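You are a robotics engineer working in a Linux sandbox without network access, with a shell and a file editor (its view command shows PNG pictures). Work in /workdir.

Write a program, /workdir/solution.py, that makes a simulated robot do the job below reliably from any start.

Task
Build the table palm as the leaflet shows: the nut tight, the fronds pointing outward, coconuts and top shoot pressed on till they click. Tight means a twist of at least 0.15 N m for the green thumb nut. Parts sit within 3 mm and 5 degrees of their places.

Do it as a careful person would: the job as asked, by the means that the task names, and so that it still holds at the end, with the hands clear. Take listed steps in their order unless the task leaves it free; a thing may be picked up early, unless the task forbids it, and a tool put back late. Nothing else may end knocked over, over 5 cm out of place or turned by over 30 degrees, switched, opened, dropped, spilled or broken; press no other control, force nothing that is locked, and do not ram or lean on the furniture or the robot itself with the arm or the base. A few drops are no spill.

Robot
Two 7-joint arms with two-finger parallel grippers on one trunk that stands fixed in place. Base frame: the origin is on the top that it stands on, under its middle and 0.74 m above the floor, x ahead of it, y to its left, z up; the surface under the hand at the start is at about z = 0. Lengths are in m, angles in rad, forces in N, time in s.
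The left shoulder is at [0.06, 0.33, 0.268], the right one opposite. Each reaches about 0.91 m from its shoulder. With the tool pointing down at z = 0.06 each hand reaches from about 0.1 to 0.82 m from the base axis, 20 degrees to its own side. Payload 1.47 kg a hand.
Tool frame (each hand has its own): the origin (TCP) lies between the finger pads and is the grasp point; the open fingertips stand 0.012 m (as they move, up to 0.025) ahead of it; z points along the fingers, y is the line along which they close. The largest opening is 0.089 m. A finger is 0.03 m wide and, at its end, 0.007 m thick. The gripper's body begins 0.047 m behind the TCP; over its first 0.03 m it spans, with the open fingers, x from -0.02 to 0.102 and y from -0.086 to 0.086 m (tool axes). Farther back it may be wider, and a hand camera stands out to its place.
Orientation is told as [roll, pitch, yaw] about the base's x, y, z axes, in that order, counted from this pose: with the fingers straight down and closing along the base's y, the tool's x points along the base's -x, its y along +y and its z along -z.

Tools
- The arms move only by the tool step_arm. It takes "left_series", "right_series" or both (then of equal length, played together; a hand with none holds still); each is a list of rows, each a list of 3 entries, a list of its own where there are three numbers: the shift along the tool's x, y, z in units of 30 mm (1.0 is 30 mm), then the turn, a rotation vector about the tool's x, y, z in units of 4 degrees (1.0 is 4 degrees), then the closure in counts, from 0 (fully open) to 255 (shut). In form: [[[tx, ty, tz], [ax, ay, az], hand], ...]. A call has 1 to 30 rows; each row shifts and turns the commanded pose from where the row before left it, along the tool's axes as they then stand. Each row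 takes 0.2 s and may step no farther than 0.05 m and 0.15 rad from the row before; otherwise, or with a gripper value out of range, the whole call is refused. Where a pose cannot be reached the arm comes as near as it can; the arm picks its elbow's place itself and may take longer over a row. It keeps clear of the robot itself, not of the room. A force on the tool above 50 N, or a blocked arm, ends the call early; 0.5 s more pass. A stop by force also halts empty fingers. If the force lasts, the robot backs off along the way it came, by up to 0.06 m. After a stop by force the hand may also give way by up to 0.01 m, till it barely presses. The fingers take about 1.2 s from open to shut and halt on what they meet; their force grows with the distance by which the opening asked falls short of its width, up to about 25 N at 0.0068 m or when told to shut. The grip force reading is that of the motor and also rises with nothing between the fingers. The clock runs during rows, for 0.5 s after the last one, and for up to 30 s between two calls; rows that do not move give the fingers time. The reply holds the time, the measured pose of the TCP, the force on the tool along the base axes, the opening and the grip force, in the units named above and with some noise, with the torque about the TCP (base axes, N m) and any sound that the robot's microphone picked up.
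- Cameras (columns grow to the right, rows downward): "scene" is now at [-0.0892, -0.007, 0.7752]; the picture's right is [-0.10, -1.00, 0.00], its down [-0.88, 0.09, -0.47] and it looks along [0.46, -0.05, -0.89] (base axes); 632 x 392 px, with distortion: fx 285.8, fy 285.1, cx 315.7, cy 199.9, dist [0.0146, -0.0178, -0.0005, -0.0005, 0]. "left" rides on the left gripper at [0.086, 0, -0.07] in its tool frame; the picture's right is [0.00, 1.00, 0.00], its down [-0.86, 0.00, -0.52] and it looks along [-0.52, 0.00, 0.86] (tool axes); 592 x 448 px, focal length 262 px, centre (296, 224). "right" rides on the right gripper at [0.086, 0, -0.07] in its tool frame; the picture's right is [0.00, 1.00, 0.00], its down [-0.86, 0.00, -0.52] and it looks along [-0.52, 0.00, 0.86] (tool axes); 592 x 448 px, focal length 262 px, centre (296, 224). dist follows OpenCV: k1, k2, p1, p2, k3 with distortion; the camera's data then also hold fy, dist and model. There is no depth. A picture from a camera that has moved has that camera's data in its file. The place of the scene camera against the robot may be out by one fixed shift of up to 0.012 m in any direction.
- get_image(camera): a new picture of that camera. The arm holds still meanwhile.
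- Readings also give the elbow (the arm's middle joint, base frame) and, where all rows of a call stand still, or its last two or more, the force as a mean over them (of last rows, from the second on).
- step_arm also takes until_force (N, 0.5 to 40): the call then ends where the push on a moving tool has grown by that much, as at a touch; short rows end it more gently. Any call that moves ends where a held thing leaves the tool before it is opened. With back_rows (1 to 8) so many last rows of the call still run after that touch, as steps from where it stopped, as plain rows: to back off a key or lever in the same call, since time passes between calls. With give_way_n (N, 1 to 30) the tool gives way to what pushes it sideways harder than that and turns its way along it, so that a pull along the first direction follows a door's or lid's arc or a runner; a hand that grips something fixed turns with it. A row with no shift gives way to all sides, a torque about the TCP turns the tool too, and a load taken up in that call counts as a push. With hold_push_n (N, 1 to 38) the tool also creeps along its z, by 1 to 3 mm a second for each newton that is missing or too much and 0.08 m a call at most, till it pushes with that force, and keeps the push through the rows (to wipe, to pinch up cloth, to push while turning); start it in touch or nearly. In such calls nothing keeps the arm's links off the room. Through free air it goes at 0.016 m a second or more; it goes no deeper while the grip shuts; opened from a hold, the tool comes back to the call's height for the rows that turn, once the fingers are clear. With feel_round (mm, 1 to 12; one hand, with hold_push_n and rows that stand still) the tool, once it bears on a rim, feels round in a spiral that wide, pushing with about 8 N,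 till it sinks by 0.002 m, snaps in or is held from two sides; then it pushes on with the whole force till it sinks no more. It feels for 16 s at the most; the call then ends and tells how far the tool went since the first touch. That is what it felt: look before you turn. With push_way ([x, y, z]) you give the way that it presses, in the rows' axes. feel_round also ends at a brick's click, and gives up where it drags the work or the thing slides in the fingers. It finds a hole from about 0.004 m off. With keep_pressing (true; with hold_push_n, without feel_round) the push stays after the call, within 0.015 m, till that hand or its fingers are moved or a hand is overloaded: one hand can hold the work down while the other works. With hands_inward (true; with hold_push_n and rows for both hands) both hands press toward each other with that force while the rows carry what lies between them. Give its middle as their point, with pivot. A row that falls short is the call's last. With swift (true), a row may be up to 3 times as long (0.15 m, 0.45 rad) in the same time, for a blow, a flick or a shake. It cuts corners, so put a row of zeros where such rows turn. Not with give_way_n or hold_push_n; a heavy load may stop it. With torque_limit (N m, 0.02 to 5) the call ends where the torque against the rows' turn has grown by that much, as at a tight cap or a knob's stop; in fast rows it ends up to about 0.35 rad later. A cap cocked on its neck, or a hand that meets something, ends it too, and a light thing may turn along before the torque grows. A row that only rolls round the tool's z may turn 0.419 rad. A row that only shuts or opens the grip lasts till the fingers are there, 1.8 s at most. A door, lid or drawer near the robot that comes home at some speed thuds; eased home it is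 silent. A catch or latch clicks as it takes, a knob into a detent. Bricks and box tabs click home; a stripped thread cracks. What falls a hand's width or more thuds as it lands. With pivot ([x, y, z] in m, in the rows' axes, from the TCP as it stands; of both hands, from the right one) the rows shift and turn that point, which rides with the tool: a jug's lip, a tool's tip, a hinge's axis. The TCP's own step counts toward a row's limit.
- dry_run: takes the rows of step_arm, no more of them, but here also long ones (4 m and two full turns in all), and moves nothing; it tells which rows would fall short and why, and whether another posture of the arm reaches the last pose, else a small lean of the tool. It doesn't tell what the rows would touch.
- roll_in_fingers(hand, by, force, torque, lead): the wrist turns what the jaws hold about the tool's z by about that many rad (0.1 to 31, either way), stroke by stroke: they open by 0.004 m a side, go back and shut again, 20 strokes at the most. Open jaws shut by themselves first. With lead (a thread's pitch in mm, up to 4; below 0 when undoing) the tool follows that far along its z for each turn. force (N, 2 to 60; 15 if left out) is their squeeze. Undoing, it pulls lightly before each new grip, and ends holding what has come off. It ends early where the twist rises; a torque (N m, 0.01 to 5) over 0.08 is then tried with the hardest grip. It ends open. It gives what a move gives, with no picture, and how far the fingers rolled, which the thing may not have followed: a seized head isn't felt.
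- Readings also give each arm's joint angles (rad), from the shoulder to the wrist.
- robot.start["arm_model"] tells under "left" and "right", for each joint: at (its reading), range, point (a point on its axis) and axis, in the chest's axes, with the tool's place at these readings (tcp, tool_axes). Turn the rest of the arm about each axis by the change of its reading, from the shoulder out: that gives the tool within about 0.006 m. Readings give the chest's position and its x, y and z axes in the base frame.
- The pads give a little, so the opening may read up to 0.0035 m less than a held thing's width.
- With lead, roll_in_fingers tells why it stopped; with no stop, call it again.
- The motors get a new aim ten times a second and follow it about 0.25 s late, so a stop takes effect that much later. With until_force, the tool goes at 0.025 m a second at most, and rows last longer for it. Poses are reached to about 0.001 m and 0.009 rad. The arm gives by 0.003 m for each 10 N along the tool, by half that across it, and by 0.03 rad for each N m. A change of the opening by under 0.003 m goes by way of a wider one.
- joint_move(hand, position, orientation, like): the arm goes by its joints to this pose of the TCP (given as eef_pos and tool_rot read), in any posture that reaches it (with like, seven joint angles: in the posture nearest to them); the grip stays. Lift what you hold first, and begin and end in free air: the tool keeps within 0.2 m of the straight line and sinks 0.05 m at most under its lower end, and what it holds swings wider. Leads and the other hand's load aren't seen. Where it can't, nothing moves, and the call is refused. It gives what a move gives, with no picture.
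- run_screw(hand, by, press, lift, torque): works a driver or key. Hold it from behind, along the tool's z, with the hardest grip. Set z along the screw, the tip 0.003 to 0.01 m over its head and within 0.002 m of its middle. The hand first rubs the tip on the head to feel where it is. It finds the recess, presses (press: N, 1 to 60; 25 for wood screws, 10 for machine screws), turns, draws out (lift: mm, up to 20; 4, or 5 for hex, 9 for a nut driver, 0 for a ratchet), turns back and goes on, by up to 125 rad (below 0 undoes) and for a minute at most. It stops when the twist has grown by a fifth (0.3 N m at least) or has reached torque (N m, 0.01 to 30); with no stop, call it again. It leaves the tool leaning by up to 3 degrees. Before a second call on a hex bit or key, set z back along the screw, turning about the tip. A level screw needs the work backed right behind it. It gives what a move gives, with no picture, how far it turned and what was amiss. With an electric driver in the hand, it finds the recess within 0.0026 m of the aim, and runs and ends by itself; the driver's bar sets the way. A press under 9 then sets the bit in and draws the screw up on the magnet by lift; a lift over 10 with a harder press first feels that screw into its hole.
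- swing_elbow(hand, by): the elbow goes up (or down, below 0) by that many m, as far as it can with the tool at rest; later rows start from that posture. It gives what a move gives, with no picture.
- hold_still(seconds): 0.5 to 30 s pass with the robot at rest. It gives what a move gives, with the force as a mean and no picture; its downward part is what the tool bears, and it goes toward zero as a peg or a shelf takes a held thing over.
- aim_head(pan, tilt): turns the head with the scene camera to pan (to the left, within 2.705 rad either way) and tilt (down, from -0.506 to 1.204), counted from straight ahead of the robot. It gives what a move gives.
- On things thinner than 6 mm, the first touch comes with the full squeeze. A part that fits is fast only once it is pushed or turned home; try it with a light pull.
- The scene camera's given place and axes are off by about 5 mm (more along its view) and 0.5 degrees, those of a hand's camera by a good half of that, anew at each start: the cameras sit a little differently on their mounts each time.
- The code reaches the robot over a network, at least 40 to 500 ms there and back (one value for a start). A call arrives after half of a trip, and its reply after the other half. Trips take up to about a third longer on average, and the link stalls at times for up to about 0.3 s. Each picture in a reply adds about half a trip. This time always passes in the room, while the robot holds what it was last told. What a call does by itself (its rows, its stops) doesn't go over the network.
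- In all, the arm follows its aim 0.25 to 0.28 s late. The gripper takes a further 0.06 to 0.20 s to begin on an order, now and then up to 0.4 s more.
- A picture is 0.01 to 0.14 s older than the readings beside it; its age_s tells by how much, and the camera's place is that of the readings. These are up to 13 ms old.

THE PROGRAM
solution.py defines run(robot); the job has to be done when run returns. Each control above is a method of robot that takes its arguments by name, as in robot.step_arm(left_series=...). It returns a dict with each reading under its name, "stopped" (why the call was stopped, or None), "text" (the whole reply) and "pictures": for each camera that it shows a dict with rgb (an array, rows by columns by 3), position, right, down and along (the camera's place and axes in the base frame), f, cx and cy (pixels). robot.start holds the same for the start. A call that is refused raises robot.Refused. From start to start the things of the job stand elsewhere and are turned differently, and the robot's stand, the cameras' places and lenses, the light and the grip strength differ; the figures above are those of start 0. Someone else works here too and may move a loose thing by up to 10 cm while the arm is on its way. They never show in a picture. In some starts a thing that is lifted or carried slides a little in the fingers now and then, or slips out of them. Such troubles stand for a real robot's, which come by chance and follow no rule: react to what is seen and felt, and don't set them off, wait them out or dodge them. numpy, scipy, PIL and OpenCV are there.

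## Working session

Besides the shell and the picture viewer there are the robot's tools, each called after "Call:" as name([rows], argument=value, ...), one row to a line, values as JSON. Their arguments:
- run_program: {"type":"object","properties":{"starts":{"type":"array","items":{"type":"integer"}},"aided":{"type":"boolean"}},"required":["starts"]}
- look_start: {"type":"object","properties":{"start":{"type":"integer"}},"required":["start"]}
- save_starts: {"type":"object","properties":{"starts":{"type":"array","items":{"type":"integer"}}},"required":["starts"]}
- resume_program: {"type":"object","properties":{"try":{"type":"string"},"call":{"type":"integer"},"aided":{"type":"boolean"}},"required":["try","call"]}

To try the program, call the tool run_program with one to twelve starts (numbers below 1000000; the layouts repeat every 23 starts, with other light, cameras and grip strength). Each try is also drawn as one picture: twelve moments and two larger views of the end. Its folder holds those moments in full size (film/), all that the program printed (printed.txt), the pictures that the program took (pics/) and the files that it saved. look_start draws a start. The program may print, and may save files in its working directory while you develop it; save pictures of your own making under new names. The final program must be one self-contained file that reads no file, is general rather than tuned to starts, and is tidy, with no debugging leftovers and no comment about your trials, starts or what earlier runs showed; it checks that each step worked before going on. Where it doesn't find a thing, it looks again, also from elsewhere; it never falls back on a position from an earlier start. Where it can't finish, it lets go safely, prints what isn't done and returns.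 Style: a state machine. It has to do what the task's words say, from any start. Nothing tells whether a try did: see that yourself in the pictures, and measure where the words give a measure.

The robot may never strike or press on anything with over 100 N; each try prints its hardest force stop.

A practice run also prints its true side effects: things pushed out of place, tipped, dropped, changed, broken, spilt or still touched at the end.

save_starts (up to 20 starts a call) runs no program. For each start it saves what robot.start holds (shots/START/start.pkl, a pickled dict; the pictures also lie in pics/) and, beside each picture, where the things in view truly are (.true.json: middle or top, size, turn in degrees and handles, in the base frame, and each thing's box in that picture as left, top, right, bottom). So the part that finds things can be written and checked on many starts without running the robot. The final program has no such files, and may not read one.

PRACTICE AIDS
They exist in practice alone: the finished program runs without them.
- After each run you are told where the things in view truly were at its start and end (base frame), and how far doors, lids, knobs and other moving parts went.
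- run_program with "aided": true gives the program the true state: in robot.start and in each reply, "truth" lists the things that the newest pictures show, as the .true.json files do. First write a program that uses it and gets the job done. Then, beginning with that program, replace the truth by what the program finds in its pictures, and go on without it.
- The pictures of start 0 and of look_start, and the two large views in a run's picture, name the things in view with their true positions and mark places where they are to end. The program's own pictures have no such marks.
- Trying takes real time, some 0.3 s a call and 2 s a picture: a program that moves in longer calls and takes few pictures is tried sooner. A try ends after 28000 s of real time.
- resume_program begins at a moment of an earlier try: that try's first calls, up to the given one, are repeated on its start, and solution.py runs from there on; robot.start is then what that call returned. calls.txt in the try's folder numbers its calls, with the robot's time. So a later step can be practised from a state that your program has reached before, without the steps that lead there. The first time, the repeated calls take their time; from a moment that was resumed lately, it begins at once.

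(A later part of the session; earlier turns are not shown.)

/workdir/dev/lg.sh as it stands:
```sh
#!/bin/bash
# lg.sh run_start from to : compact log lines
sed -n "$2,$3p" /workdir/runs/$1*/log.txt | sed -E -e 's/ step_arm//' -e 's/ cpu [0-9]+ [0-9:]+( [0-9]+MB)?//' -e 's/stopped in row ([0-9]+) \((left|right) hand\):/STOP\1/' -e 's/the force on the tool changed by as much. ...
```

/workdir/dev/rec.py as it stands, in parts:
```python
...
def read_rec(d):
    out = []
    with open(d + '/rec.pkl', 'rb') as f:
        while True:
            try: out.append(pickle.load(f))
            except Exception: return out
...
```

View /workdir/v/a.png

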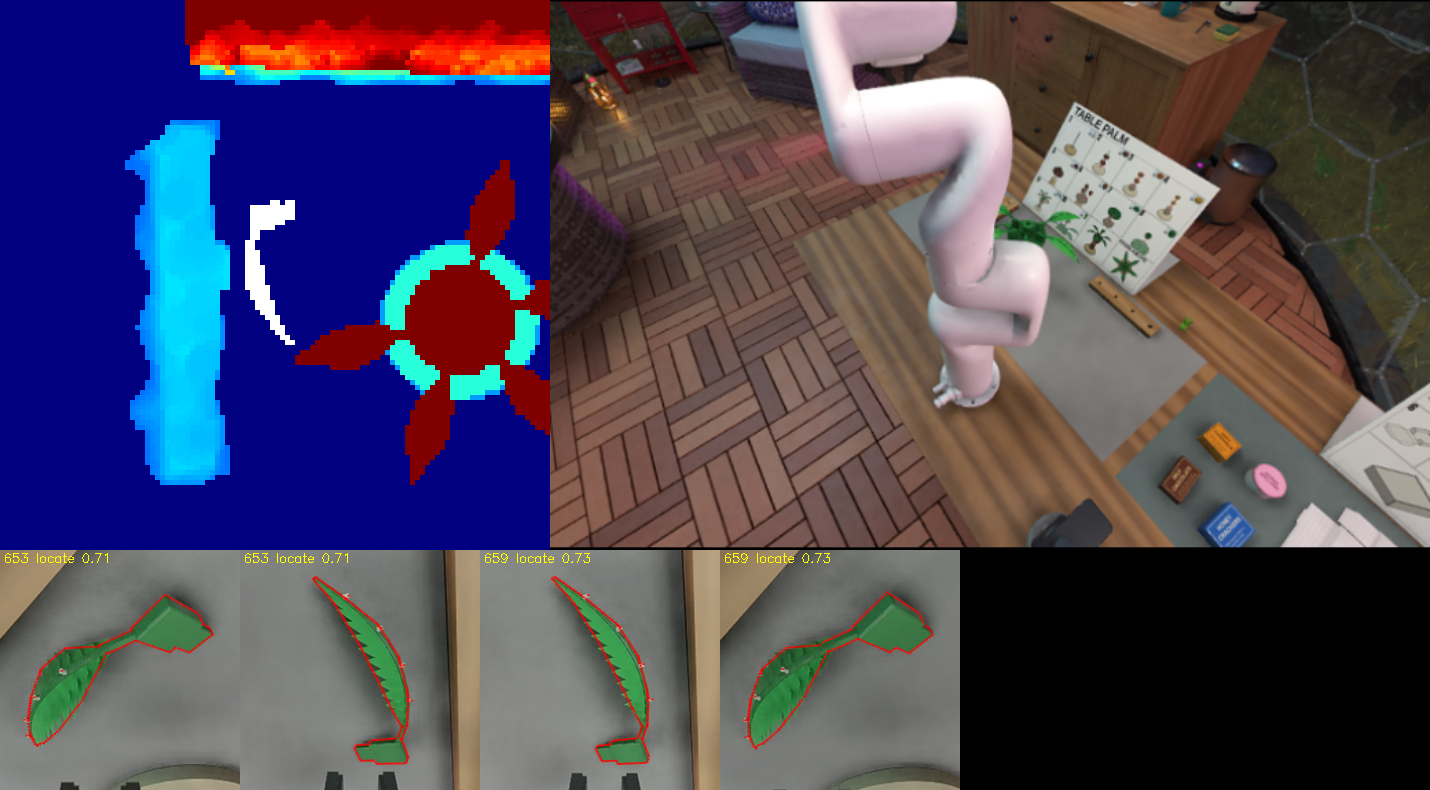

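```bash
cd /workdir/dev; export OMP_NUM_THREADS=1 OPENBLAS_NUM_THREADS=1; timeout 300 python3 u14.py 025_start143 716 126 214 | grep -v 'near built'; cp /workdir/v/b.png /workdir/v/c.png; timeout 300 python3 u14.py 025_start151 790 415 583 | grep -v 'near built'; python3 - <<'E'
import cv2,numpy as np
cv2.imwrite('/workdir/v/a.png',np.hstack([cv2.imread('/workdir/v/c.png'),cv2.imread('/workdir/v/b.png')]))
E
cat src/l_palm.py; grep -A1 -E '^step take' /workdir/runs/025_start151/log.txt | grep -E 'step' | tail -22 | cut -c1-150
```

```text
716 base [0.32  0.07  0.072] [array([0.06 , 0.33 , 0.268]), array([ 0.06 , -0.33 ,  0.268])]
frond [[-0.974  0.108 -0.198  0.176]
 [-0.105 -0.994 -0.03   0.22 ]
 [-0.2   -0.008  0.98   0.001]
 [ 0.     0.     0.     1.   ]]
a 0 left 8 6 clear 6 reach 4 ok 4 way 0 lowest 0.3
a 0 right 8 6 clear 6 reach 6 ok 4 way 0 lowest 0.3
a -16 left 8 6 clear 6 reach 6 ok 6 way 2 lowest 1.1
a -16 right 8 6 clear 6 reach 6 ok 6 way 2 lowest 1.1
a 16 left 8 6 clear 4 reach 1 ok 1 way 1 lowest 1.0
a 16 right 8 6 clear 4 reach 6 ok 2 way 2 lowest 1.0
b 0 right 6 6 clear 6 reach 6 ok 0 way 0 lowest 0.3
c 0 left 44 20 clear 17 reach 9 ok 6 way 2 lowest 0.3
c 0 right 44 20 clear 17 reach 20 ok 9 way 2 lowest 0.3
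c -22 left 38 18 clear 16 reach 18 ok 16 way 0 lowest 0.9
c -22 right 38 18 clear 16 reach 16 ok 14 way 0 lowest 0.9
c 22 left 40 18 clear 8 reach 3 ok 1 way 0 lowest 0.8
c 22 right 40 18 clear 8 reach 18 ok 5 way 0 lowest 0.8
d 0 0 0
d -20 0 0
d 20 0 0
e 0 left 18 18 clear 6 reach 5 ok 2 way 0 lowest 0.3
e 0 right 18 18 clear 6 reach 18 ok 4 way 0 lowest 0.3
790 base [0.321 0.371 0.104] [array([0.06 , 0.33 , 0.268]), array([ 0.06 , -0.33 ,  0.268])]
frond [[-0.951 -0.308 -0.026  0.461]
 [ 0.308 -0.951 -0.01   0.569]
 [-0.021 -0.018  1.    -0.   ]
 [ 0.     0.     0.     1.   ]]
a 0 left 8 6 clear 2 reach 6 ok 2 way 2 lowest -0.2
a -16 left 8 6 clear 2 reach 4 ok 2 way 2 lowest 0.7
a 16 left 8 6 clear 2 reach 6 ok 2 way 2 lowest 0.5
b 0 left 6 6 clear 2 reach 6 ok 2 way 2 lowest -0.2
c 0 left 44 16 clear 0 reach 16 ok 0 way 0 lowest -0.2
c -22 left 34 10 clear 3 reach 4 ok 0 way 0 lowest 0.5
c 22 left 34 10 clear 0 reach 10 ok 0 way 0 lowest 0.3
d 0 0 0
d -20 0 0
d 20 0 0
e 0 left 18 18 clear 12 reach 18 ok 12 way 12 lowest -0.2


# ---------------------------------------------------------------- the palm

BASE_TOP = 23.8 * MM
STACKED = {**dict.fromkeys(RINGS, 16 * MM), COLLAR: 30 * MM, CROWN: 26 * MM, NUT: 20 * MM}
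PLUGGED = {COCONUT: 6.5 * MM, FROND: 12.2 * MM, SHOOT: 6.5 * MM}
CLICKING = (COCONUT, SHOOT)
LEAD, TIGHT = 1.25 * MM, 0.15
DROOP = shift(z=6 * MM) @ turn(y=3.5 * DEG) @ shift(z=-6 * MM)


def shape_due(table):
    return next((shape for shape, count in KIT.items() if len(table.those("built", shape)) < count), None)


def keystone(table):
    """The highest disc of the palm, which shows where the palm stands."""
    discs = [part for part in table.those("built") if part.shape in (BASE, *RINGS, COLLAR, CROWN)]
    return max(discs or table.those("loose", BASE), key=lambda part: part.pose[2, 3])


def hole_evidence(shape, pose, views):
    """How well the pictures bear out the holes round a disc's hub."""
    total, count = 0.0, 10
    for view in views:
        points, normals, outer = shape.outline(view, pose, 2.0)
        pixels = view.project(carry(pose, points))
        rims = ~outer & view.shows(pixels) & (norm(points[:, :2]) > 0.015)
        total += rims.sum() * edge_evidence(view, None, pixels[rims], normals[rims], 1).max()
        count += rims.sum()
    return total / count


def disc_sighting(shape, pose, views):
    """The pose in which the pictures show a disc of the palm. It may have turned on the rod by any angle."""
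    pose = refine(shape, pose, views, ON_TABLE, WIDE_REACH)
    if shape in (COLLAR, CROWN):
        turns = [pose @ turn(z=angle) for angle in np.arange(-shape.period / 2, shape.period / 2, 3 * DEG)]
        score, best = max(((hole_evidence(shape, other, views), other) for other in turns), key=first)
        if score > max(hole_evidence(shape, pose, views) + 0.12, 0.3):
            pose = refine(shape, best, views, ON_TABLE, (3, 2, 1.5))
    return pose


def move_palm(table, pose, play=0.0):
    """Moves the palm so that its highest disc has this pose; a shift within `play` is that disc's alone."""
    top = keystone(table)
    way, spun = (pose - top.pose)[:2, 3], heading(pose[:, 0]) - heading(top.pose[:, 0])
    motion = shift(*top.pose[:2, 3] + way * (norm(way) > play)) @ turn(z=spun) @ shift(*-top.pose[:2, 3])
    for part in table.those("built"):
        part.pose = motion @ part.pose
    top.pose = pose
    return motion


def free_seats(table, shape):
    """The poses in which a part of this shape can be built in next."""
    spins = [turn(z=angle * DEG) for angle in range(0, 360, 15)]
    if shape is COCONUT:
        mouths = [table.those("built", COLLAR)[0].pose @ shift(*socket) @ spun for socket in SOCKETS for spun in spins]
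    elif shape is FROND:
        mouths = [table.those("built", CROWN)[0].pose @ shift(*slot) @ turn(z=heading(slot)) for slot in SLOTS]
    else:
        height = BASE_TOP + sum(STACKED.get(part.shape, 0) for part in table.those("built"))
        mouths = [shift(*table.those("built", BASE)[0].pose[:2, 3], height) @ spun for spun in spins]
    seats = [mouth @ shift(z=-PLUGGED.get(shape, 0)) for mouth in mouths]
    return [seat for seat in seats if all(norm(seat[:3, 3] - part.pose[:3, 3]) > 0.01 for part in table.those("built", shape))]


def entry_height(shape, seat):
    """How far over its seat a part first meets the palm."""
    return PLUGGED.get(shape, ROD_TOP - seat[2, 3])


def covered_by(table, shape, seat):
    """The loose parts that no hand could take any more with a part of this shape in this seat."""
    cover = Part(shape, seat, "built")
    near = [part for part in table.those("loose")
            if norm(part.middle[:2] - cover.middle[:2]) < 0.2 and Planner(table, part).can_take()]
    table.parts.append(cover)
    covered = {part for part in near if not Planner(table, part).can_take()}
    table.parts.remove(cover)
    return covered


def pressing_pose(table, part):
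    """An arm and the pose in which its shut fingertips rest on top of a part."""
    top = carry(part.pose, (0, 0, part.shape.corners[:, 2].max()))
    poses = np.array([tool_pose(top, yaw * DEG, tilt * DEG) @ shift(z=-fingertip(SHUT))
                      for yaw in range(0, 360, 15) for tilt in (0, -10, 10)])
    built = table.those("built")
    points, relief = points_of([other for other in built if other is not part]), table.relief(*built)
    awkward = [0.8 * (5 - hand_distance(shift(z=-4 * MM) @ pose, SHUT, points) / MM) + 60 * (1 + pose[2, 2]) for pose in poses]
    options = [(cost, arm, pose) for arm in table.arms
               for cost, pose in zip(table.judge(arm, poses, SHUT, relief) + awkward, poses) if np.isfinite(cost)]
    if not options:
        raise Setback("no way to press it")
    return min(options, key=first)[1:]


def twist_range(table, arm):
    """How far either way the hand can twist about the upright line that it stands on."""
    place = arm.polar(arm.aim, arm.joints[6])
    twists = np.linspace(-2.9, 2.9, 59)
    poses = np.array([arm.from_polar(*place[:3], twist) for twist in twists])
    stretches, _ = ndimage.label(np.isfinite(table.judge(arm, poses, 0.035, table.relief(*table.those("built")))))
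    nearest = np.argmin(np.abs(twists - place[3]) + 10 * (stretches == 0))
    return twists[stretches == stretches[nearest]][[0, -1]]
step take:l 20.2 b0/0 > mount:l 8.6 b0/0 open 23 at [460. 569.  -0.] tool [162.  -1.   1.] out [-0.0001 -0.0004  0.04  ]
  #810 1284.2 step_arm  l n1 [0.4074, 0.578, 0.0995] F[0.9, 0.2, 1.5] M[-0.03, -0.01, 0.03] g0.0230/0  
step take:l 24.9 b0/0 > mount:l 10.2 b0/0 open 23 at [460. 569.  -0.] tool [162.  -1.   0.] out [-0.   -0.    0.04]
  #823 1305.0 step_arm  l n1 [0.4056, 0.5817, 0.0998] F[0.2, -0.9, -0.1] M[0.01, -0.01, 0.03] g0.0230/0  
step take:l 29.6 b0/0 > mount:l 11.8 b0/0 open 23 at [460. 569.  -0.] tool [162.  -1.   0.] out [-0.0001 -0.0003  0.04  ]
  #836 1325.8 step_arm  l n1 [0.4069, 0.5785, 0.0994] F[0.6, -0.1, -0.5] M[-0.02, -0.02, 0.0] g0.0230/0  
step take:l 34.3 b0/0 > mount:l 13.4 b0/0 open 23 at [460. 569.  -0.] tool [162.  -1.   0.] out [-0.     -0.0001  0.04  ]
  #849 1346.5 step_arm  l n1 [0.4052, 0.5819, 0.0994] F[0.3, 0.2, -0.1] M[0.0, 0.0, -0.02] g0.0230/0  
step take:l 39.0 b0/0 > mount:l 15.0 b0/0 open 23 at [460. 569.  -0.] tool [162.  -1.   0.] out [-0.     -0.0001  0.04  ]
  #862 1366.9 step_arm  l n1 [0.407, 0.5787, 0.0995] F[0.7, -0.5, -1.1] M[-0.01, 0.02, 0.01] g0.0230/0  
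step take:l 43.7 b0/0 > mount:l 16.6 b0/0 open 23 at [460. 569.  -0.] tool [162.  -1.   1.] out [-0.0001 -0.0004  0.04  ]
  #875 1386.7 step_arm  l n1 [0.4071, 0.5787, 0.101] F[-0.4, -0.4, -0.3] M[0.01, -0.01, 0.02] g0.0230/0  
step take:l 48.5 b0/0 > mount:l 18.2 b0/0 open 23 at [460. 569.  -0.] tool [162.  -1.   1.] out [-0.0002 -0.0005  0.04  ]
  #888 1406.7 step_arm  l n1 [0.4068, 0.5779, 0.1] F[0.7, -0.3, -0.6] M[0.0, 0.0, 0.02] g0.0230/0  
step take:l 53.1 b0/0 > mount:l 19.8 b0/0 open 23 at [460. 569.   0.] tool [162.  -1.  -0.] out [0.     0.0001 0.04  ]
  #901 1426.3 step_arm  l n1 [0.4059, 0.5791, 0.1003] F[-0.4, 0.6, -0.3] M[0.0, 0.02, -0.03] g0.0229/0  
step take:l 57.8 b0/0 > mount:l 21.4 b0/0 open 23 at [460. 569.  -0.] tool [162.  -1.   1.] out [-0.0002 -0.0005  0.04  ]
  #914 1446.3 step_arm  l n1 [0.4062, 0.5778, 0.0995] F[0.7, 0.3, -0.5] M[0.02, 0.01, -0.02] g0.0229/0  
step take:l 62.5 b0/0 > mount:l 23.0 b0/0 open 23 at [460. 569.   0.] tool [162.  -1.   0.] out [-0.0001 -0.0003  0.04  ]
  #927 1466.1 step_arm  l n1 [0.4062, 0.5779, 0.0994] F[-0.2, 0.7, -0.1] M[0.03, -0.01, -0.03] g0.0229/0  
step take:l 67.2 b0/0 > mount:l 24.6 b0/0 open 23 at [460. 569.  -0.] tool [162.  -1.   1.] out [-0.0001 -0.0004  0.04  ]
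  #940 1486.2 step_arm  l n1 [0.4063, 0.5785, 0.1004] F[-0.7, 0.2, -0.1] M[0.03, 0.0, 0.02] g0.0229/0  
```

View /workdir/v/a.png

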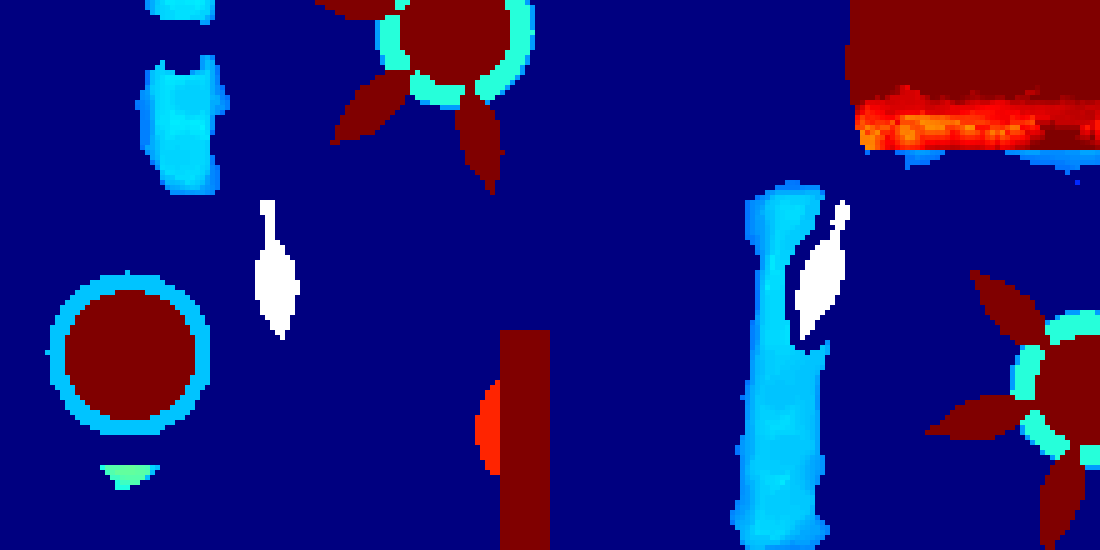

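```bash
cd /workdir/dev; export OMP_NUM_THREADS=1 OPENBLAS_NUM_THREADS=1; grep -n '== take frond' /workdir/runs/025_start150/log.txt | tail -3; n=$(grep -n '== take frond' /workdir/runs/025_start150/log.txt | sed -n 6p | cut -d: -f1); ./lg.sh 025_start150 $n $((n+32)) 200; python3 - <<'E'
from lib import *
C=read_rec('/workdir/runs/025_start150')
for n in (650,651,652):
    print(n,C[n][0],C[n][2].get('text','')[:900],[k for k in C[n][2] if k!='pictures'][:40])
E
cat rec.py | sed -n 1,140p; ls /workdir/runs/025_start150/ck6*
```

```text
740:== take frond  call 587 cpu 94 18:54:09 118MB
780:== take frond  call 614 cpu 99 18:54:59 118MB
820:== take frond  call 641 cpu 103 18:56:02 118MB
found crown 0.74 [ 172. -415. 13.] tilt 0
found frond 0.72 [368. 279. 15.] tilt 11
found frond 0.68 [416. 97. 15.] tilt 11
found coconut 0.68 [ 267. -332. 14.] tilt 0
found coconut 0.68 [ 195. -273. 14.] tilt 0
found collar 0.64 [ 578. -371. 15.] tilt 0
found coconut 0.6 [ 412. -200. 14.] tilt 0
found frond 0.58 [ 84. 125. 15.] tilt 12
found frond 0.55 [459. 241. 27.] tilt 2
found frond 0.52 [209. 250. 27.] tilt 2
found frond 0.47 [260. 248. 27.] tilt 2
found base 0.42 [320. -31. 94.] tilt 0
found top shoot 0.32 [ 379. -143. 22.] tilt 0
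== choose call 60
== locate_palm call 60
 #61 91.8 joint_move {'hand': 'right' 'position': [0.33456758800703973 -0.013153473008571823 0.40084382288421744] 'orientation': [0.0 0.0 -2.3038346126325147] 'like': [0.8568886337809254 -0.
 #63 95.3 r n9 [0.2926 -0.0607 0.2091] F[-0.8 0.4 -0.3] M[0.01 -0.01 -0.01] g0.0000/20 
 #66 101.6 r n25 [0.3123 -0.0327 0.2444] F[-0.2 -1.3 -1.1] M[-0.01 0.03 0.01] g0.0000/20 
 #69 108.9 r n30 [0.3275 -0.0346 0.244] F[0.3 -0.3 0.0] M[0.04 -0.01 -0.03] g0.0000/21 
 #72 114.4 r n21 [0.3165 -0.0243 0.2445] F[0.3 0.4 -0.8] M[0.04 0.0 0.0] g0.0000/20 
palm 0.56 [ 0.3 1.2 -0.2 0.1 -0.1 -2.8]
== choose call 73
== locate large ring call 73
 #75 119.7 r n6 [0.3297 -0.0086 0.4024] F[0.6 0.0 0.6] M[0.0 0.01 0.02] g0.0000/20 
 #76 123.6 joint_move {'hand': 'right' 'position': [0.21752575980981928 -0.7626952973244068 0.40078761972067245] 'orientation': [0.0 0.0 1.9198621771937623] 'like': [-1.221792777510555 -0.03
 #77 127.0 joint_move {'hand': 'left' 'position': [0.3504733179593784 0.028037208214439523 0.39957195119250855] 'orientation': [0.0 0.0 2.3038346126325138] 'like': [0.8049455972802985 -0.169
 #79 131.4 l n13 [0.247 0.1328 0.0725] F[-0.2 -0.5 -0.4] M[0.01 0.0 0.03] g0.0000/22 
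 #82 135.7 l n15 [0.2493 0.1023 0.0751] F[0.9 -0.8 -0.4] M[0.02 0.0 -0.03] g0.0000/23 
locate 0.99 survey 0.83
== plan large ring call 83
== take large ring call 83
step take:l 2.0 a-37/6 > mount:l 1.3 a-37/6 open 64 at [263. 118. 0.] tool [-32. -37. 0.] out [0. 0. 0.04]
 #84 139.6 l n1 [0.2493 0.1024 0.0749] F[0.6 0.7 0.2] M[-0.03 0.0 0.0] g0.0631/0 
 #86 143.6 l n15 [0.2688 0.1147 0.0691] F[-0.8 0.8 -0.4] M[0.02 0.02 -0.02] g0.0631/0 
hover 0.72
 refit [ 0.1 0.2 -0. -0. -0. 0.1]
 #88 146.8 {uf: 5} l n10 [0.2676 0.1159 0.0335] F[-0.2 0.2 -0.9] M[0.0 -0.02 -0.01] g0.0631/0 
 #89 148.1 {uf: 5} l n3 [0.2683 0.1151 0.0282] F[0.5 1.1 0.0] M[-0.01 0.0 0.03] g0.0631/0 
 #90 150.1 l n1 [0.2683 0.1151 0.0282] F[-0.1 0.5 0.7] M[0.0 -0.02 0.0] g0.0493/27 
 #91 151.1 l n1 [0.2683 0.1151 0.0282] F[-0.3 -0.4 0.4] M[-0.02 -0.01 0.0] g0.0493/27 
gap 49.3 of 50.2 [ 0.4 -0.4 -0.4 -0.3 4. 0.4]
in hand 0.48/0.48/0.00 [ 0.1 -0.1 2.3 -0.1 0.1 0. ]
 #93 153.2 l n5 [0.2693 0.1151 0.0687] F[1.1 0.5 -0.2] M[-0.04 -0.01 0.05] g0.0493/28 
== proceed large ring call 93
step mount:l 1.6 a-37/6 open 64 at [320. -30. 24.] tool [-30. -37. -0.] out None
== bring large ring call 93
 #95 157.0 l n14 [0.3249 -0.0321 0.2467] F[0.3 -0.6 -0.5] M[0.0 -0.01 -0.02] g0.0493/27 
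in hand 0.69/0.70/0.48 [-0. 0. -0.1 -0.1 -0.2 -0. ]
target 0.44/0.43 [ 0.5 -0.4 0. 0. -0. -0.5]
 #97 159.6 {uf: 5} l n7 [0.3252 -0.0321 0.2236] F[-0.3 -0.1 -0.9] M[-0.02 0.0 0.0] g0.0493/27 
 #98 160.9 {uf: 5} l n3 [0.3247 -0.0327 0.2193] F[0.3 0.0 -0.7] M[0.01 0.01 -0.02] g0.0493/28 
== enter large ring call 98
over seat [ 0.1 -0. 167.2 0.8 -0.2 -0.6]
 #99 164.1 {uf: 4} l n12 [0.3249 -0.0326 0.2024] F[-0.5 0.2 0.1] M[-0.02 -0.01 -0.03] g0.0493/27 
 sunk [ 0.3 0.1 150.3 0.8 -0.2 -0.6]
entered at peck 0 [0. 0.]
== seat large ring call 99
 #100 170.6 {uf: 12} l n29 [0.325 -0.0328 0.0575] F[0.4 0.4 -1.1] M[0.01 -0.01 0.02] g0.0493/27 
 sunk [ 0.4 -0.1 5.4 0.8 -0.2 -0.6]
 #101 173.1 {uf: 4} l n11 [0.3247 -0.0329 0.0525] F[-0.2 -0.1 0.5] M[-0.01 -0.02 -0.02] g0.0493/27 STOP9 force
 sunk [ 0.1 -0.2 0.4 0.8 -0.2 -2.6]
 #102 174.7 l n1 [0.3247 -0.0328 0.0525] F[-0.6 0.1 0.6] M[0.02 0.0 0.0] g0.0561/0 
 #103 176.0 l n3 [0.3252 -0.0338 0.0647] F[0.5 0.4 -0.8] M[0.01 0.04 -0.03] g0.0561/0 
 #104 177.8 l n5 [0.3248 -0.0332 0.0925] F[-0.1 -0.3 0.3] M[0.01 -0.01 0.04] g0.0561/0 
== check large ring call 104
sighting large ring 0.84 [-0.7 -0.2 -0.2 -0.1 -0.1 0.2]
== choose large ring call 105
== locate large ring call 105
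 #107 183.0 l n13 [0.3045 -0.0081 0.3992] F[0.0 0.4 0.8] M[-0.01 -0.03 -0.02] g0.0561/0 
 #108 186.4 joint_move {'hand': 'left' 'position': [0.2169056225307345 0.7627128323915817 0.40000415933360756] 'orientation': [0.0 0.0 -1.919862177193762] 'like': [-1.2216685943410206 -0.031
 #109 188.8 joint_move {'hand': 'right' 'position': [0.4592190579964524 -0.46151297995393015 0.40078761972067245] 'orientation': [0.0 0.0 2.722713633111155] 'like': [-0.3174795596801996 -0.1
 #111 193.1 r n13 [0.2953 -0.4059 0.0678] F[0.4 0.0 -0.2] M[-0.01 -0.03 0.02] g0.0000/20 
 #114 197.6 r n16 [0.3124 -0.443 0.0703] F[0.7 0.4 -0.3] M[0.0 -0.01 0.05] g0.0000/20 
locate 1.02 survey 1.01
== plan large ring call 115
== take large ring call 115
step take:r 2.1 a-37/6 > mount:r 1.4 a-37/6 open 64 at [ 319. -416. -0.] tool [-25. -37. -0.] out [-0. -0. 0.04]
 #116 201.6 r n1 [0.3125 -0.443 0.0702] F[-1.0 -0.1 -0.1] M[-0.01 -0.02 0.0] g0.0626/0 
 #118 206.0 r n17 [0.3258 -0.4194 0.071] F[0.5 0.3 0.2] M[-0.02 -0.01 0.01] g0.0626/0 
hover 0.81
 refit [-0. -0.1 -0. -0. 0. -0.3]
 #120 209.1 {uf: 5} r n10 [0.3246 -0.4197 0.0336] F[1.2 0.4 -0.5] M[0.0 0.02 0.01] g0.0626/0 
 #121 210.4 {uf: 5} r n3 [0.3242 -0.4187 0.029] F[0.1 0.4 -0.7] M[-0.01 0.0 0.01] g0.0626/0 
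 #122 212.5 r n1 [0.3242 -0.4186 0.0291] F[0.8 -0.1 0.9] M[0.03 0.0 0.0] g0.0478/28 
 #123 213.4 r n1 [0.3242 -0.4186 0.0291] F[0.3 -0.2 0.2] M[0.04 0.02 0.01] g0.0478/27 
gap 47.8 of 50.2 [-0.1 0.7 -0.6 5.7 6.4 -4.4]
in hand 0.70/0.64/0.00 [ 1. 0.1 2.2 -0.5 0.3 -0.2]
 #125 215.5 r n5 [0.324 -0.4197 0.0696] F[0.9 0.0 -0.3] M[0.0 0.0 0.0] g0.0478/27 
== proceed large ring call 125
step mount:r 1.3 a-37/6 open 64 at [320. -30. 40.] tool [ 60. -37. 0.] out None
== bring large ring call 125
 #127 221.2 r n23 [0.3213 -0.0265 0.2466] F[-0.6 0.4 -0.7] M[0.02 -0.01 0.01] g0.0478/28 
in hand 0.94/0.86/0.70 [ 0. 0.1 1.1 -0.3 -0.5 0.1]
target 0.83/0.86 [-0.4 -0.2 -0. 0. -0. 0.4]
 #129 223.8 {uf: 5} r n7 [0.3206 -0.0269 0.2241] F[0.0 -0.8 -0.2] M[0.0 0.0 -0.01] g0.0478/28 
 #130 225.2 {uf: 5} r n3 [0.322 -0.0263 0.2215] F[0.9 0.1 -0.7] M[-0.02 0.0 -0.02] g0.0478/27 
== enter large ring call 130
over seat [ -0.4 -0.1 151.6 -2.2 -3.3 2.4]
 #131 228.3 {uf: 4} r n12 [0.3227 -0.0264 0.2055] F[-0.9 0.2 -1.0] M[0.02 0.01 0.0] g0.0478/26 
 sunk [ 0.3 -0.2 135.6 -2.2 -3.3 2.4]
entered at peck 0 [0. 0.]
== seat large ring call 131
 #132 234.3 {uf: 12} r n26 [0.3226 -0.0255 0.0751] F[0.2 -0.9 -1.1] M[0.0 0.03 0.0] g0.0478/28 
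 sunk [ 0.2 0.7 5.2 -2.2 -3.3 4.4]
 #133 237.1 {uf: 4} r n11 [0.3227 -0.0257 0.0694] F[-0.2 0.9 0.3] M[0.0 0.02 0.0] g0.0478/27 STOP10 the force on the tool changed by as mu 
 sunk [ 0.3 0.4 -0.5 -3.9 -2.3 4.4]
 #134 238.2 r n1 [0.3227 -0.0257 0.0693] F[0.3 0.4 0.6] M[0.0 -0.01 0.01] g0.0560/0 
 #135 239.5 r n3 [0.3228 -0.0253 0.0821] F[0.6 -0.4 0.6] M[0.01 0.01 0.05] g0.0560/0 
 #136 241.2 r n5 [0.3227 -0.0261 0.1096] F[-0.1 -0.2 -0.5] M[0.0 -0.01 -0.01] g0.0560/0 
== check large ring call 136
sighting large ring 0.59 [-0.3 -0.3 -1. -0.2 0. 1.2]
== choose large ring call 137
== locate medium ring call 137
 #139 248.0 r n12 [0.3352 -0.0135 0.399] F[-0.4 0.1 -0.1] M[-0.01 -0.04 -0.01] g0.0560/0 
 #140 251.3 joint_move {'hand': 'right' 'position': [0.2176312472011 -0.7627007858507874 0.40101590850699104] 'orientation': [0.0 0.0 1.9198621771937623] 'like': [-1.221792777510555 -0.03152
 #141 254.7 joint_move {'hand': 'left' 'position': [0.2695763566009269 -0.03327644275940036 0.40000415933360756] 'orientation': [0.0 0.0 1.9227108391228338] 'like': [1.0472839714854856 -0.16
 #143 258.2 l n13 [0.2029 0.0597 0.073] F[-0.1 0.0 -0.1] M[0.05 0.0 0.02] g0.0561/0 
 #146 263.5 l n20 [0.189 0.0277 0.0713] F[-0.2 0.5 0.5] M[-0.02 0.02 0.01] g0.0561/0 
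locate 1.02 survey 1.00
== plan medium ring call 147
== take medium ring call 147
step take:l 2.2 a-35/6 > mount:l 1.5 a-35/6 open 56 at [209. 39. 0.] tool [-71. -35. -0.] out [-0. -0. 0.04]
 #148 266.5 l n1 [0.189 0.0277 0.0714] F[0.5 0.1 0.2] M[-0.02 0.0 0.02] g0.0561/0 
 #150 271.7 l n21 [0.2097 0.0343 0.0701] F[0.1 0.5 -0.4] M[-0.01 0.0 0.04] g0.0561/0 
hover 0.84
 refit [ 0.1 0. 0. -0. -0. 0. ]
 #152 274.9 {uf: 5} l n10 [0.2105 0.0346 0.032] F[-0.9 0.5 -0.9] M[0.01 -0.01 0.0] g0.0561/0 
 #153 276.2 {uf: 5} l n3 [0.2109 0.0344 0.0298] F[-1.0 0.1 -0.7] M[-0.04 0.0 0.01] g0.0561/0 
 #154 278.3 l n1 [0.2109 0.0344 0.0299] F[0.1 0.5 0.2] M[0.05 0.04 0.01] g0.0411/27 
 #155 279.2 l n1 [0.2109 0.0344 0.0299] F[0.0 0.3 -0.2] M[0.04 0.02 0.03] g0.0411/27 
gap 41.1 of 42.2 [ 0.1 0.2 0.5 -2.4 -5.1 -7. ]
in hand 0.53/0.41/0.00 [-0.3 0.1 2.8 -0.4 -0.4 -0.1]
 #157 281.3 l n5 [0.2112 0.0336 0.0716] F[0.4 0.4 -0.2] M[0.0 0.0 0.0] g0.0411/27 
== proceed medium ring call 157
step mount:l 1.4 a-35/6 open 56 at [320. -30. 56.] tool [-75. -35. -0.] out None
== bring medium ring call 157
 #159 285.0 l n13 [0.3217 -0.0357 0.2465] F[0.5 0.7 -0.2] M[-0.01 -0.03 0.0] g0.0411/28 
in hand 0.73/0.74/0.53 [-0. -0.1 0.2 -0.2 -0. -0.1]
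target 0.90/0.93 [ 1.1 -0.3 -0. -0. -0. 1. ]
 #161 287.6 {uf: 5} l n7 [0.3216 -0.0343 0.2243] F[-0.1 -0.2 0.0] M[0.0 0.01 0.02] g0.0411/27 
 #162 288.9 {uf: 5} l n3 [0.3207 -0.0341 0.2212] F[0.8 0.2 -0.3] M[-0.03 0.0 0.0] g0.0411/27 
== enter medium ring call 162
over seat [ -0.1 0.5 135.9 2.5 -1. 0.3]
 #163 292.2 {uf: 4} l n13 [0.3206 -0.0354 0.2049] F[0.5 -0.9 0.6] M[0.04 0.03 0.01] g0.0411/27 
 sunk [ -0.2 -0.8 119.6 2.5 -1. 0.3]
entered at peck 0 [0. 0.]
== seat medium ring call 163
 #164 297.6 {uf: 12} l n23 [0.3206 -0.0352 0.0914] F[3.1 1.0 0.7] M[0.0 -0.09 -0.01] g0.0411/27 
 sunk [-0.3 -0.8 6.1 -2.6 2.7 -1.3]
 #165 300.4 {uf: 4} l n12 [0.321 -0.0352 0.0858] F[1.4 0.9 0.2] M[0.02 -0.05 -0.01] g0.0411/27 STOP11 the force on the tool changed by as muc 
 sunk [ 0.1 -0.7 0.5 -0.9 4. -0.7]
 #166 302.1 l n1 [0.3196 -0.0352 0.0858] F[0.3 0.3 0.2] M[0.0 0.0 0.01] g0.0494/0 
 #167 303.4 l n3 [0.3194 -0.0359 0.0973] F[0.0 -0.3 -0.3] M[0.02 0.02 -0.01] g0.0494/0 
 #168 305.1 l n5 [0.3206 -0.0345 0.1246] F[0.3 0.2 0.2] M[0.0 -0.03 -0.02] g0.0494/0 
== check medium ring call 168
sighting medium ring 0.65 [-0.1 -0.8 0.1 -0.4 -0.1 1.2]
== choose medium ring call 169
== locate medium ring call 169
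 #171 311.2 l n15 [0.181 -0.039 0.0609] F[0.0 0.2 0.9] M[0.03 0.0 0.02] g0.0494/0 
 #174 316.7 l n21 [0.1533 -0.0917 0.0722] F[-0.3 0.0 0.2] M[-0.02 0.01 -0.01] g0.0494/0 
locate 0.96 survey 1.05
== plan medium ring call 175
== take medium ring call 175
step take:l 1.9 a-27/3 > mount:l 1.2 a-27/3 open 56 at [175. -82. 0.] tool [-70. -27. -0.] out [-0. -0. 0.04]
 #176 320.1 l n1 [0.1535 -0.092 0.0721] F[-0.1 -0.1 -1.3] M[-0.01 0.04 -0.02] g0.0551/0 
 #178 324.1 l n15 [0.1762 -0.087 0.0687] F[0.1 -0.1 -0.8] M[0.02 0.01 0.01] g0.0551/0 
hover 0.93
 refit [ 0.1 0.1 0. 0. 0. -0. ]
 #180 327.2 {uf: 5} l n10 [0.1767 -0.088 0.0329] F[-1.1 -0.2 1.4] M[0.0 0.01 -0.01] g0.0551/0 
650 get_image taken ['stopped', 'text', 'taken']
651 step_arm time: 1173.4
left_eef_pos: [0.2057, 0.2027, 0.1001]
left_tool_rot: [-0.012, -0.517, 1.538]
left_ft_force: [-0.4, -0.4, -0.7]
left_moment: [-0.02, 0.13, -0.01]
left_finger_gap: 0.006
left_gripper_force: 26.9
left_joint angles: [0.661, -0.426, 0.389, 2.834, -0.159, 1.131, -0.524]
left_elbow: [-0.015, 0.3635, 0.556]
right_eef_pos: [0.2179, -0.763, 0.4006]
right_tool_rot: [0.0, 0.002, 1.918]
right_ft_force: [0.4, 0.6, 0.5]
right_moment: [0.01, -0.02, 0.03]
right_finger_gap: 0.0127
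right_gripper_force: 0.1
right_joint angles: [-1.077, -0.03, -0.14, 1.578, -0.003, 1.592, 0.005]
right_elbow: [0.0714, -0.3693, 0.5631]
left joints allow a turn about the tool's z of: [2.793, -4.712]
chest position: [-0.0002, 0.0001, 0.268]
chest axes: [[1.0, 0.0, 0.0], [0.0, 1.0, 0.0], [0.0, 0.0, 1.0]]
head pan, tilt: [-0.063, 1.11] ['stopped', 'text', 'time', 'left_eef_pos', 'left_tool_rot', 'left_ft_force', 'left_moment', 'left_finger_gap', 'left_gripper_force', 'left_joint angles', 'left_elbow', 'right_eef_pos', 'right_tool_rot', 'right_ft_force', 'right_moment', 'right_finger_gap', 'right_gripper_force', 'right_joint angles', 'right_elbow', "left joints allow a turn about the tool's z of", 'chest position', 'chest axes', 'head pan, tilt']
652 dry_run every row is in reach ['stopped', 'text', 'every row is in reach']

# ---------------------------------------------------------------- development only
import pickle, os, time, traceback
np.set_printoptions(precision=4, suppress=True, linewidth=170)
LOGF = None
def log(*a):
    global LOGF
    if LOGF is None: LOGF = open('log.txt', 'w')
    print(*a, file=LOGF, flush=True)
def extra(r):
    return [l for l in r.get('text', '').split('\n') if l and not l.startswith(('time', 'left_', 'right_', 'chest', 'head', 'left joints allow', 'right joints allow'))]
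class Recorder:
    def __init__(s, robot):
        s._r = robot; s.start = robot.start; s.Refused = robot.Refused; s._f = open('rec.pkl', 'wb'); s.n = 0; s.npic = 0
        pickle.dump(('start', {}, robot.start), s._f)
    def __getattr__(s, name):
        if name.startswith('_'): raise AttributeError(name)
        def call(**k):
            r = getattr(s._r, name)(**k); s.n += 1
            q = dict(r); q.pop('truth', None)
            if q.get('pictures'):
                q['pictures'] = {c: dict(p, rgb=cv2.imencode('.png', p['rgb'])[1]) for c, p in q['pictures'].items()}
            pickle.dump((name, k, q), s._f); s._f.flush()
            if name == 'get_image':
                s.npic += 1; r['pictures'][k['camera']]['tag'] = s.n
            elif name != 'dry_run':
                hs = [h for h in ('left', 'right') if h + '_series' in k or k.get('hand') == h] or ['left', 'right']
                o = {a: b for a, b in k.items() if 'series' not in a and a != 'push_way'}
                log('  #%d %.1f %s' % (s.n, r['time'], name), o or '', *['%s n%d %s F%s M%s g%.4f/%.0f' % (h[0], len(k.get(h + '_series', [])), r[h + '_eef_pos'], r[h + '_ft_force'], r[h + '_moment'], r[h + '_finger_gap'], r[h + '_gripper_force']) for h in hs], (r['stopped'] or '')[:70], [x[:230] for x in extra(r) if not x.startswith('stopped in')] or '')
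            return r
        return call
def read_rec(d):
    out = []
    with open(d + '/rec.pkl', 'rb') as f:
        while True:
            try: out.append(pickle.load(f))
            except Exception: return out
def unpack(r, n=None):
    r = dict(r)
    if r.get('pictures'): r['pictures'] = {c: dict(p, tag=n, rgb=cv2.imdecode(p['rgb'], 1) if p['rgb'].ndim < 3 else p['rgb']) for c, p in r['pictures'].items()}
    return r
class EndOfRecord(BaseException): pass
class Replay:
    class Refused(Exception): pass
    def __init__(s, d):
        s._c = read_rec(d); s.start = s._c[0][2]; s.n = 0
    def __getattr__(s, name):
        if name.startswith('_'): raise AttributeError(name)
        def call(**k):
            s.n += 1
            if s.n >= len(s._c) or s._c[s.n][0] != name: raise EndOfRecord((s.n, name))
            return unpack(s._c[s.n][2], s.n)
        return call
def load_views(d):
    """all views of a recorded run, by call number, and the arms"""
    rb = Replay(d); arms = {h: Arm(rb, h) for h in ('left', 'right')}; V = {}
    for n, (name, k, r) in enumerate(rb._c):
        if 'left_eef_pos' in r:
            for a in arms.values(): a.readings = r
        if name == 'get_image':
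            c = k['camera']
            if c in arms:
                V[n] = View(unpack(r, n)['pictures'][c], arms[c]); V[n].readings = arms[c].readings
    return arms, V

import copyreg, sys, types
if __name__ not in sys.modules or sys.modules[__name__].__dict__ is not globals():
    class _M(types.ModuleType):
        def __getattr__(s, n):
            if n in _G: return _G[n]
            raise AttributeError(n)
    _G = globals(); _MOD = _M(__name__)
else: _MOD = sys.modules[__name__]
DEV_LIMIT = 99
DEV_IMS = []
def _shape(name): return [k for k in KIT if k.name == name][0]
copyreg.pickle(Shape, lambda s: (_shape, (s.name,)))
def _view(d):
    v = object.__new__(View); v.__dict__.update(d); v.rgb = cv2.imdecode(v.rgb, 1); v.liked = (None, None); return v
def _pack(v):
    if 'png' not in v.__dict__: v.png = cv2.imencode('.png', v.rgb)[1]
    return _view, ({**{k: v.__dict__[k] for k in ('arm', 'gap', 'size', 'focal', 'centre', 'told', 'tool')}, 'rgb': v.png},)
copyreg.pickle(View, _pack)
def _grip(name, i): return GRIPS[_shape(name)][i]
copyreg.pickle(Grip, lambda g: (_grip, [(s.name, i) for s in GRIPS for i, x in enumerate(GRIPS[s]) if x is g][0]))
class _P(pickle.Pickler):
    def persistent_id(s, o):
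        if isinstance(o, Recorder): return 'robot'
        if isinstance(o, Arm): return o.side
DEV_LOCKS = []
def dev_lock():
    import fcntl
    f = open('/tmp/palm_lock%d' % (os.getpid() % 2), 'w'); fcntl.flock(f, fcntl.LOCK_EX); DEV_LOCKS.append(f)
def dev_state(job, state):
    import ctypes, gc
    if DEV_LOCKS: gc.collect()
    ctypes.CDLL('libc.so.6').malloc_trim(0)
    while DEV_LOCKS: DEV_LOCKS.pop().close()
    sys.modules[__name__] = _MOD
    if state.__name__ in DEV_CK:
        with open('ck%d.pkl' % job.robot.n, 'wb') as f:
            _P(f).dump((state.__name__, {**job.__dict__, **({'views': []} if state.__name__ != 'take' else {})}, [{k: v for k, v in a.__dict__.items() if k != 'readings'} for a in job.arms]))
DEV_CK = ('choose', 'proceed', 'screw', 'enter')
def dev_trouble(job, e):
    log('!! TROUBLE', repr(e))
    if not isinstance(e, (Setback, job.robot.Refused)):
        log(traceback.format_exc()); job.bugs = getattr(job, 'bugs', 0) + 1
        if job.bugs > 1: job.fruitless = 99
def dev_name(q, shape):
    return '%s:%s %.1f %s%d/%d' % (q.kind, q.arm.side[0], q.cost, 'abcde'[GRIPS[shape].index(q.hold.grip)], *q.hold.family[2:4]) + (' > ' + dev_name(q.then, shape) if q.then else '')
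def dev_step(job):
    q = job.step
    log('step', dev_name(q, job.part.shape), 'open %.0f' % (q.hold.opening * 1000), 'at', (q.pose[:3, 3] * 1000).round(), 'tool', (np.array(tool_angles(q.tool)) / DEG).round(), 'out', q.way_out)
def dev_target_old(job, view):
    s = job.part.shape; T = job.table
    target = T.those('built', {COCONUT: COLLAR, FROND: CROWN, SHOOT: NUT}.get(s, BASE))[0]
    v = view.without(job.part.solids); seen = refine(target.shape, target.pose, [v], ON_TABLE)
    log('target %.2f' % merit(target.shape, target.pose, [v]), (difference(seen, target.pose) * np.repeat([1000, 1 / DEG], 3)).round(1))
def dev_load(job, path):
    class U(pickle.Unpickler):
        def persistent_load(s, k): return job.robot if k == 'robot' else job.arms[k == 'right']
        def find_class(s, m, n): return globals()[n] if n in globals() and not m.startswith(('numpy', 'builtins', 'collections')) else super().find_class(m, n)
    name, d, arms = U(open(path, 'rb')).load()
    for a, x in zip(job.arms, arms): a.__dict__.update(x)
    d.pop('arms'); job.__dict__.update(d); job.table.arms = job.arms; return getattr(job, name)
def dev_restore(job):
    if job.robot.start['time'] > 1:
        path = open('/workdir/dev/resume.txt').read().split()[0]; job.robot.n = int(path.split('ck')[-1][:-4])
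        return dev_load(job, path)
def dev_crop(view, part, txt, size=240):
    p = part.shape.outline(view, part.pose, 2.5)[0]; u = view.project(carry(part.pose, np.vstack([p, part.shape.seen_spots(view, part.pose)])))
    w = np.clip(view.project(carry(part.pose, part.shape.corners)), 0, view.size); ctr = (w.min(0) + w.max(0)) / 2; r = np.ptp(w, axis=0).max() * .6 + 8; k = size / 2 / r
    M = np.array([[k, 0, size / 2 - k * ctr[0]], [0, k, size / 2 - k * ctr[1]]]); im = cv2.warpAffine((255 * (view.rgb[..., ::-1] / 255.) ** .7).astype(np.uint8), M, (size, size), flags=cv2.INTER_CUBIC)
    for q in np.clip(u @ M[:, :2].T + M[:, 2], -1e4, 1e4): cv2.circle(im, (int(q[0] * 16), int(q[1] * 16)), 8, (0, 0, 255), -1, cv2.LINE_AA, 4)
    cv2.putText(im, txt, (3, 12), 0, .42, (0, 255, 255), 1); return im
def dev_show(txt, views, part):
    os.makedirs('show', exist_ok=True)
    for i, v in enumerate(views):
        n = v.arm.robot.n; cv2.imwrite('show/%04d_%03d.png' % (n, len(DEV_IMS)), dev_crop(v, part, '%d %s' % (n, txt))); DEV_IMS.append(0)
/workdir/runs/025_start150/ck60.pkl
/workdir/runs/025_start150/ck602.pkl
/workdir/runs/025_start150/ck608.pkl
/workdir/runs/025_start150/ck624.pkl
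/workdir/runs/025_start150/ck629.pkl
/workdir/runs/025_start150/ck635.pkl
/workdir/runs/025_start150/ck651.pkl
/workdir/runs/025_start150/ck657.pkl
/workdir/runs/025_start150/ck661.pkl
/workdir/runs/025_start150/ck667.pkl
/workdir/runs/025_start150/ck669.pkl
```

```bash
cd /workdir/dev; export OMP_NUM_THREADS=1 OPENBLAS_NUM_THREADS=1; ./lg.sh 025_start150 812 846 160; python3 - <<'E'
from lib import *
import glob
# noise of force/moment by number of still rows
res={}
for d in glob.glob('/workdir/runs/025_start14[0459]'):
    C=read_rec(d)
    for n,(name,k,r) in enumerate(C):
        if name=='step_arm' and not r['stopped']:
            for h in ('left','right'):
                rows=k.get(h+'_series')
                if rows and r[h+'_eef_pos'][2]>0.3:
                    still=0
                    for row in rows[::-1]:
                        if max(np.abs(row[0]).max(),np.abs(row[1]).max())<1e-6: still+=1
                        else: break
                    res.setdefault(still,[]).append(np.r_[r[h+'_ft_force'],r[h+'_moment']])
                    if still>=2 and n<30 and d.endswith('140'): t=r['text']
for s in sorted(res): print(s,len(res[s]),np.std(res[s],0).round(3),np.mean(res[s],0).round(3))
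print([l for l in t.split('\n') if 'force' in l or 'mean' in l])
E
```

```text
== check frond call 634
sighting frond 0.50 [-0.5 0.4 0. -0.2 0.7 0.2]
== choose frond call 635
== locate frond call 635
 #637 1152.4 l n18 [0.2018 0.2577 0.1035] F[0.1 -0.9 -0.7] M[0.0 0.0 0.02] g0.0128/0 
 #640 1156.7 l n15 [0.2039 0.2444 0.1057] F[0.9 -1.1 -0.1] M[-0.02 0.04 0.02] g0.0128/0 
locate 0.58 survey 0.52
== plan frond call 641
== take frond call 641
step take:l 4.2 a-32/10 > mount:l 3.1 a-32/10 open 20 at [208. 203. 6.] tool [-92. -30. -1.] out [-0.0007 0. 0.04 ]
 #642 1159.0 l n1 [0.204 0.2444 0.1057] F[0.2 0.3 -0.3] M[-0.01 0.01 0.03] g0.0199/0 
 #644 1164.2 l n21 [0.2066 0.2014 0.1006] F[-0.3 -0.8 0.1] M[0.01 -0.02 0.01] g0.0199/0 
hover 0.70
 refit [ 0.1 -0.2 0.3 -0.4 0.2 0.4]
 #646 1167.3 {uf: 5} l n10 [0.2076 0.2011 0.0662] F[0.0 0.1 0.9] M[0.0 0.0 -0.01] g0.0199/0 
 #647 1168.8 {uf: 5} l n4 [0.2066 0.2023 0.0604] F[0.9 -1.2 -0.4] M[-0.01 0.01 -0.04] g0.0199/0 
 #648 1170.4 l n1 [0.2066 0.2023 0.0604] F[0.3 -0.1 1.0] M[0.03 0.04 0.01] g0.0060/27 
 #649 1171.3 l n1 [0.2066 0.2023 0.0604] F[0.2 0.1 -0.5] M[0.05 -0.02 0.01] g0.0060/27 
gap 6.0 of 5.8 [-0.3 0.4 -0.3 4.8 -1.6 -4.5]
in hand 0.47/0.48/0.00 [ 0.5 -0.1 -1. 0.3 -0.3 0.3]
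 #651 1173.4 l n5 [0.2057 0.2027 0.1001] F[-0.4 -0.4 -0.7] M[-0.02 0.13 -0.01] g0.0060/27 
== proceed frond call 651
step mount:l 1.7 a-32/10 open 20 at [321. 0. 152.] tool [-91. -32. 0.] out None
== bring frond call 651
 #653 1177.8 l n17 [0.3201 -0.0003 0.2492] F[-4.1 7.4 3.3] M[0.42 0.23 0.1] g0.0085/28 
in hand 0.22/0.16/0.47 [ 0.8 0.5 0. -0.2 -1.8 -0.4]
target 0.40/0.38 [ 1.4 -0.7 0. 0. 0. -0.4]
 #655 1179.8 {uf: 5} l n7 [0.3204 0.0 0.2484] F[-3.7 6.7 1.2] M[0.35 0.23 0.12] g0.0080/28 STOP3 force
== back_out frond call 655
 #656 1180.9 l n2 [0.3206 -0.0001 0.2489] F[-3.4 6.5 -0.7] M[0.37 0.24 0.15] g0.0080/28 
!! TROUBLE Setback('the part did not go in')
== recover frond call 656
 #657 1182.1 l n2 [0.3207 0.0001 0.2492] F[-3.5 6.8 0.9] M[0.4 0.24 0.12] g0.0080/28 
== proceed frond call 657
step mount:l 4.0 a-32/10 open 20 at [319. -62. 152.] tool [ 89. -32. -0.] out None
0 16 [0.517 0.521 0.464 0.022 0.021 0.02 ] [-0.119  0.281  0.062 -0.     0.003 -0.003]
1 98 [0.489 0.517 0.518 0.02  0.021 0.02 ] [-0.019  0.119 -0.008  0.002 -0.001  0.002]
2 214 [0.492 0.449 0.515 0.021 0.02  0.019] [ 0.063 -0.003 -0.001 -0.001 -0.002 -0.001]
3 9 [0.351 0.435 0.542 0.019 0.023 0.013] [ 0.011  0.144 -0.033  0.006  0.004 -0.006]
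4 7 [0.455 0.4   0.427 0.005 0.019 0.023] [ 0.214  0.1    0.157 -0.006  0.016  0.01 ]
5 9 [0.59  0.373 0.309 0.018 0.013 0.019] [-0.011 -0.011  0.033 -0.006  0.004  0.003]
6 1 [0. 0. 0. 0. 0. 0.] [-1.   -0.4   0.6   0.04  0.03  0.02]
8 1 [0. 0. 0. 0. 0. 0.] [ 0.5   0.5   0.5   0.    0.   -0.02]
15 1 [0. 0. 0. 0. 0. 0.] [-0.4   0.   -0.8  -0.02  0.    0.  ]
21 4 [0.391 0.577 0.26  0.018 0.023 0.019] [-0.25   0.35   0.25  -0.002 -0.015  0.008]
24 1 [0. 0. 0. 0. 0. 0.] [ 0.5   0.5   0.2  -0.01 -0.02  0.01]
['left_ft_force: [0.3, -0.3, 0.2]', 'left_mean force: [0.67, 0.19, 0.02]', 'left_gripper_force: 13.0', 'right_ft_force: [0.1, -0.3, 0.1]', 'right_mean force: [0.67, -0.3, 0.08]', 'right_gripper_force: 16.3']
```

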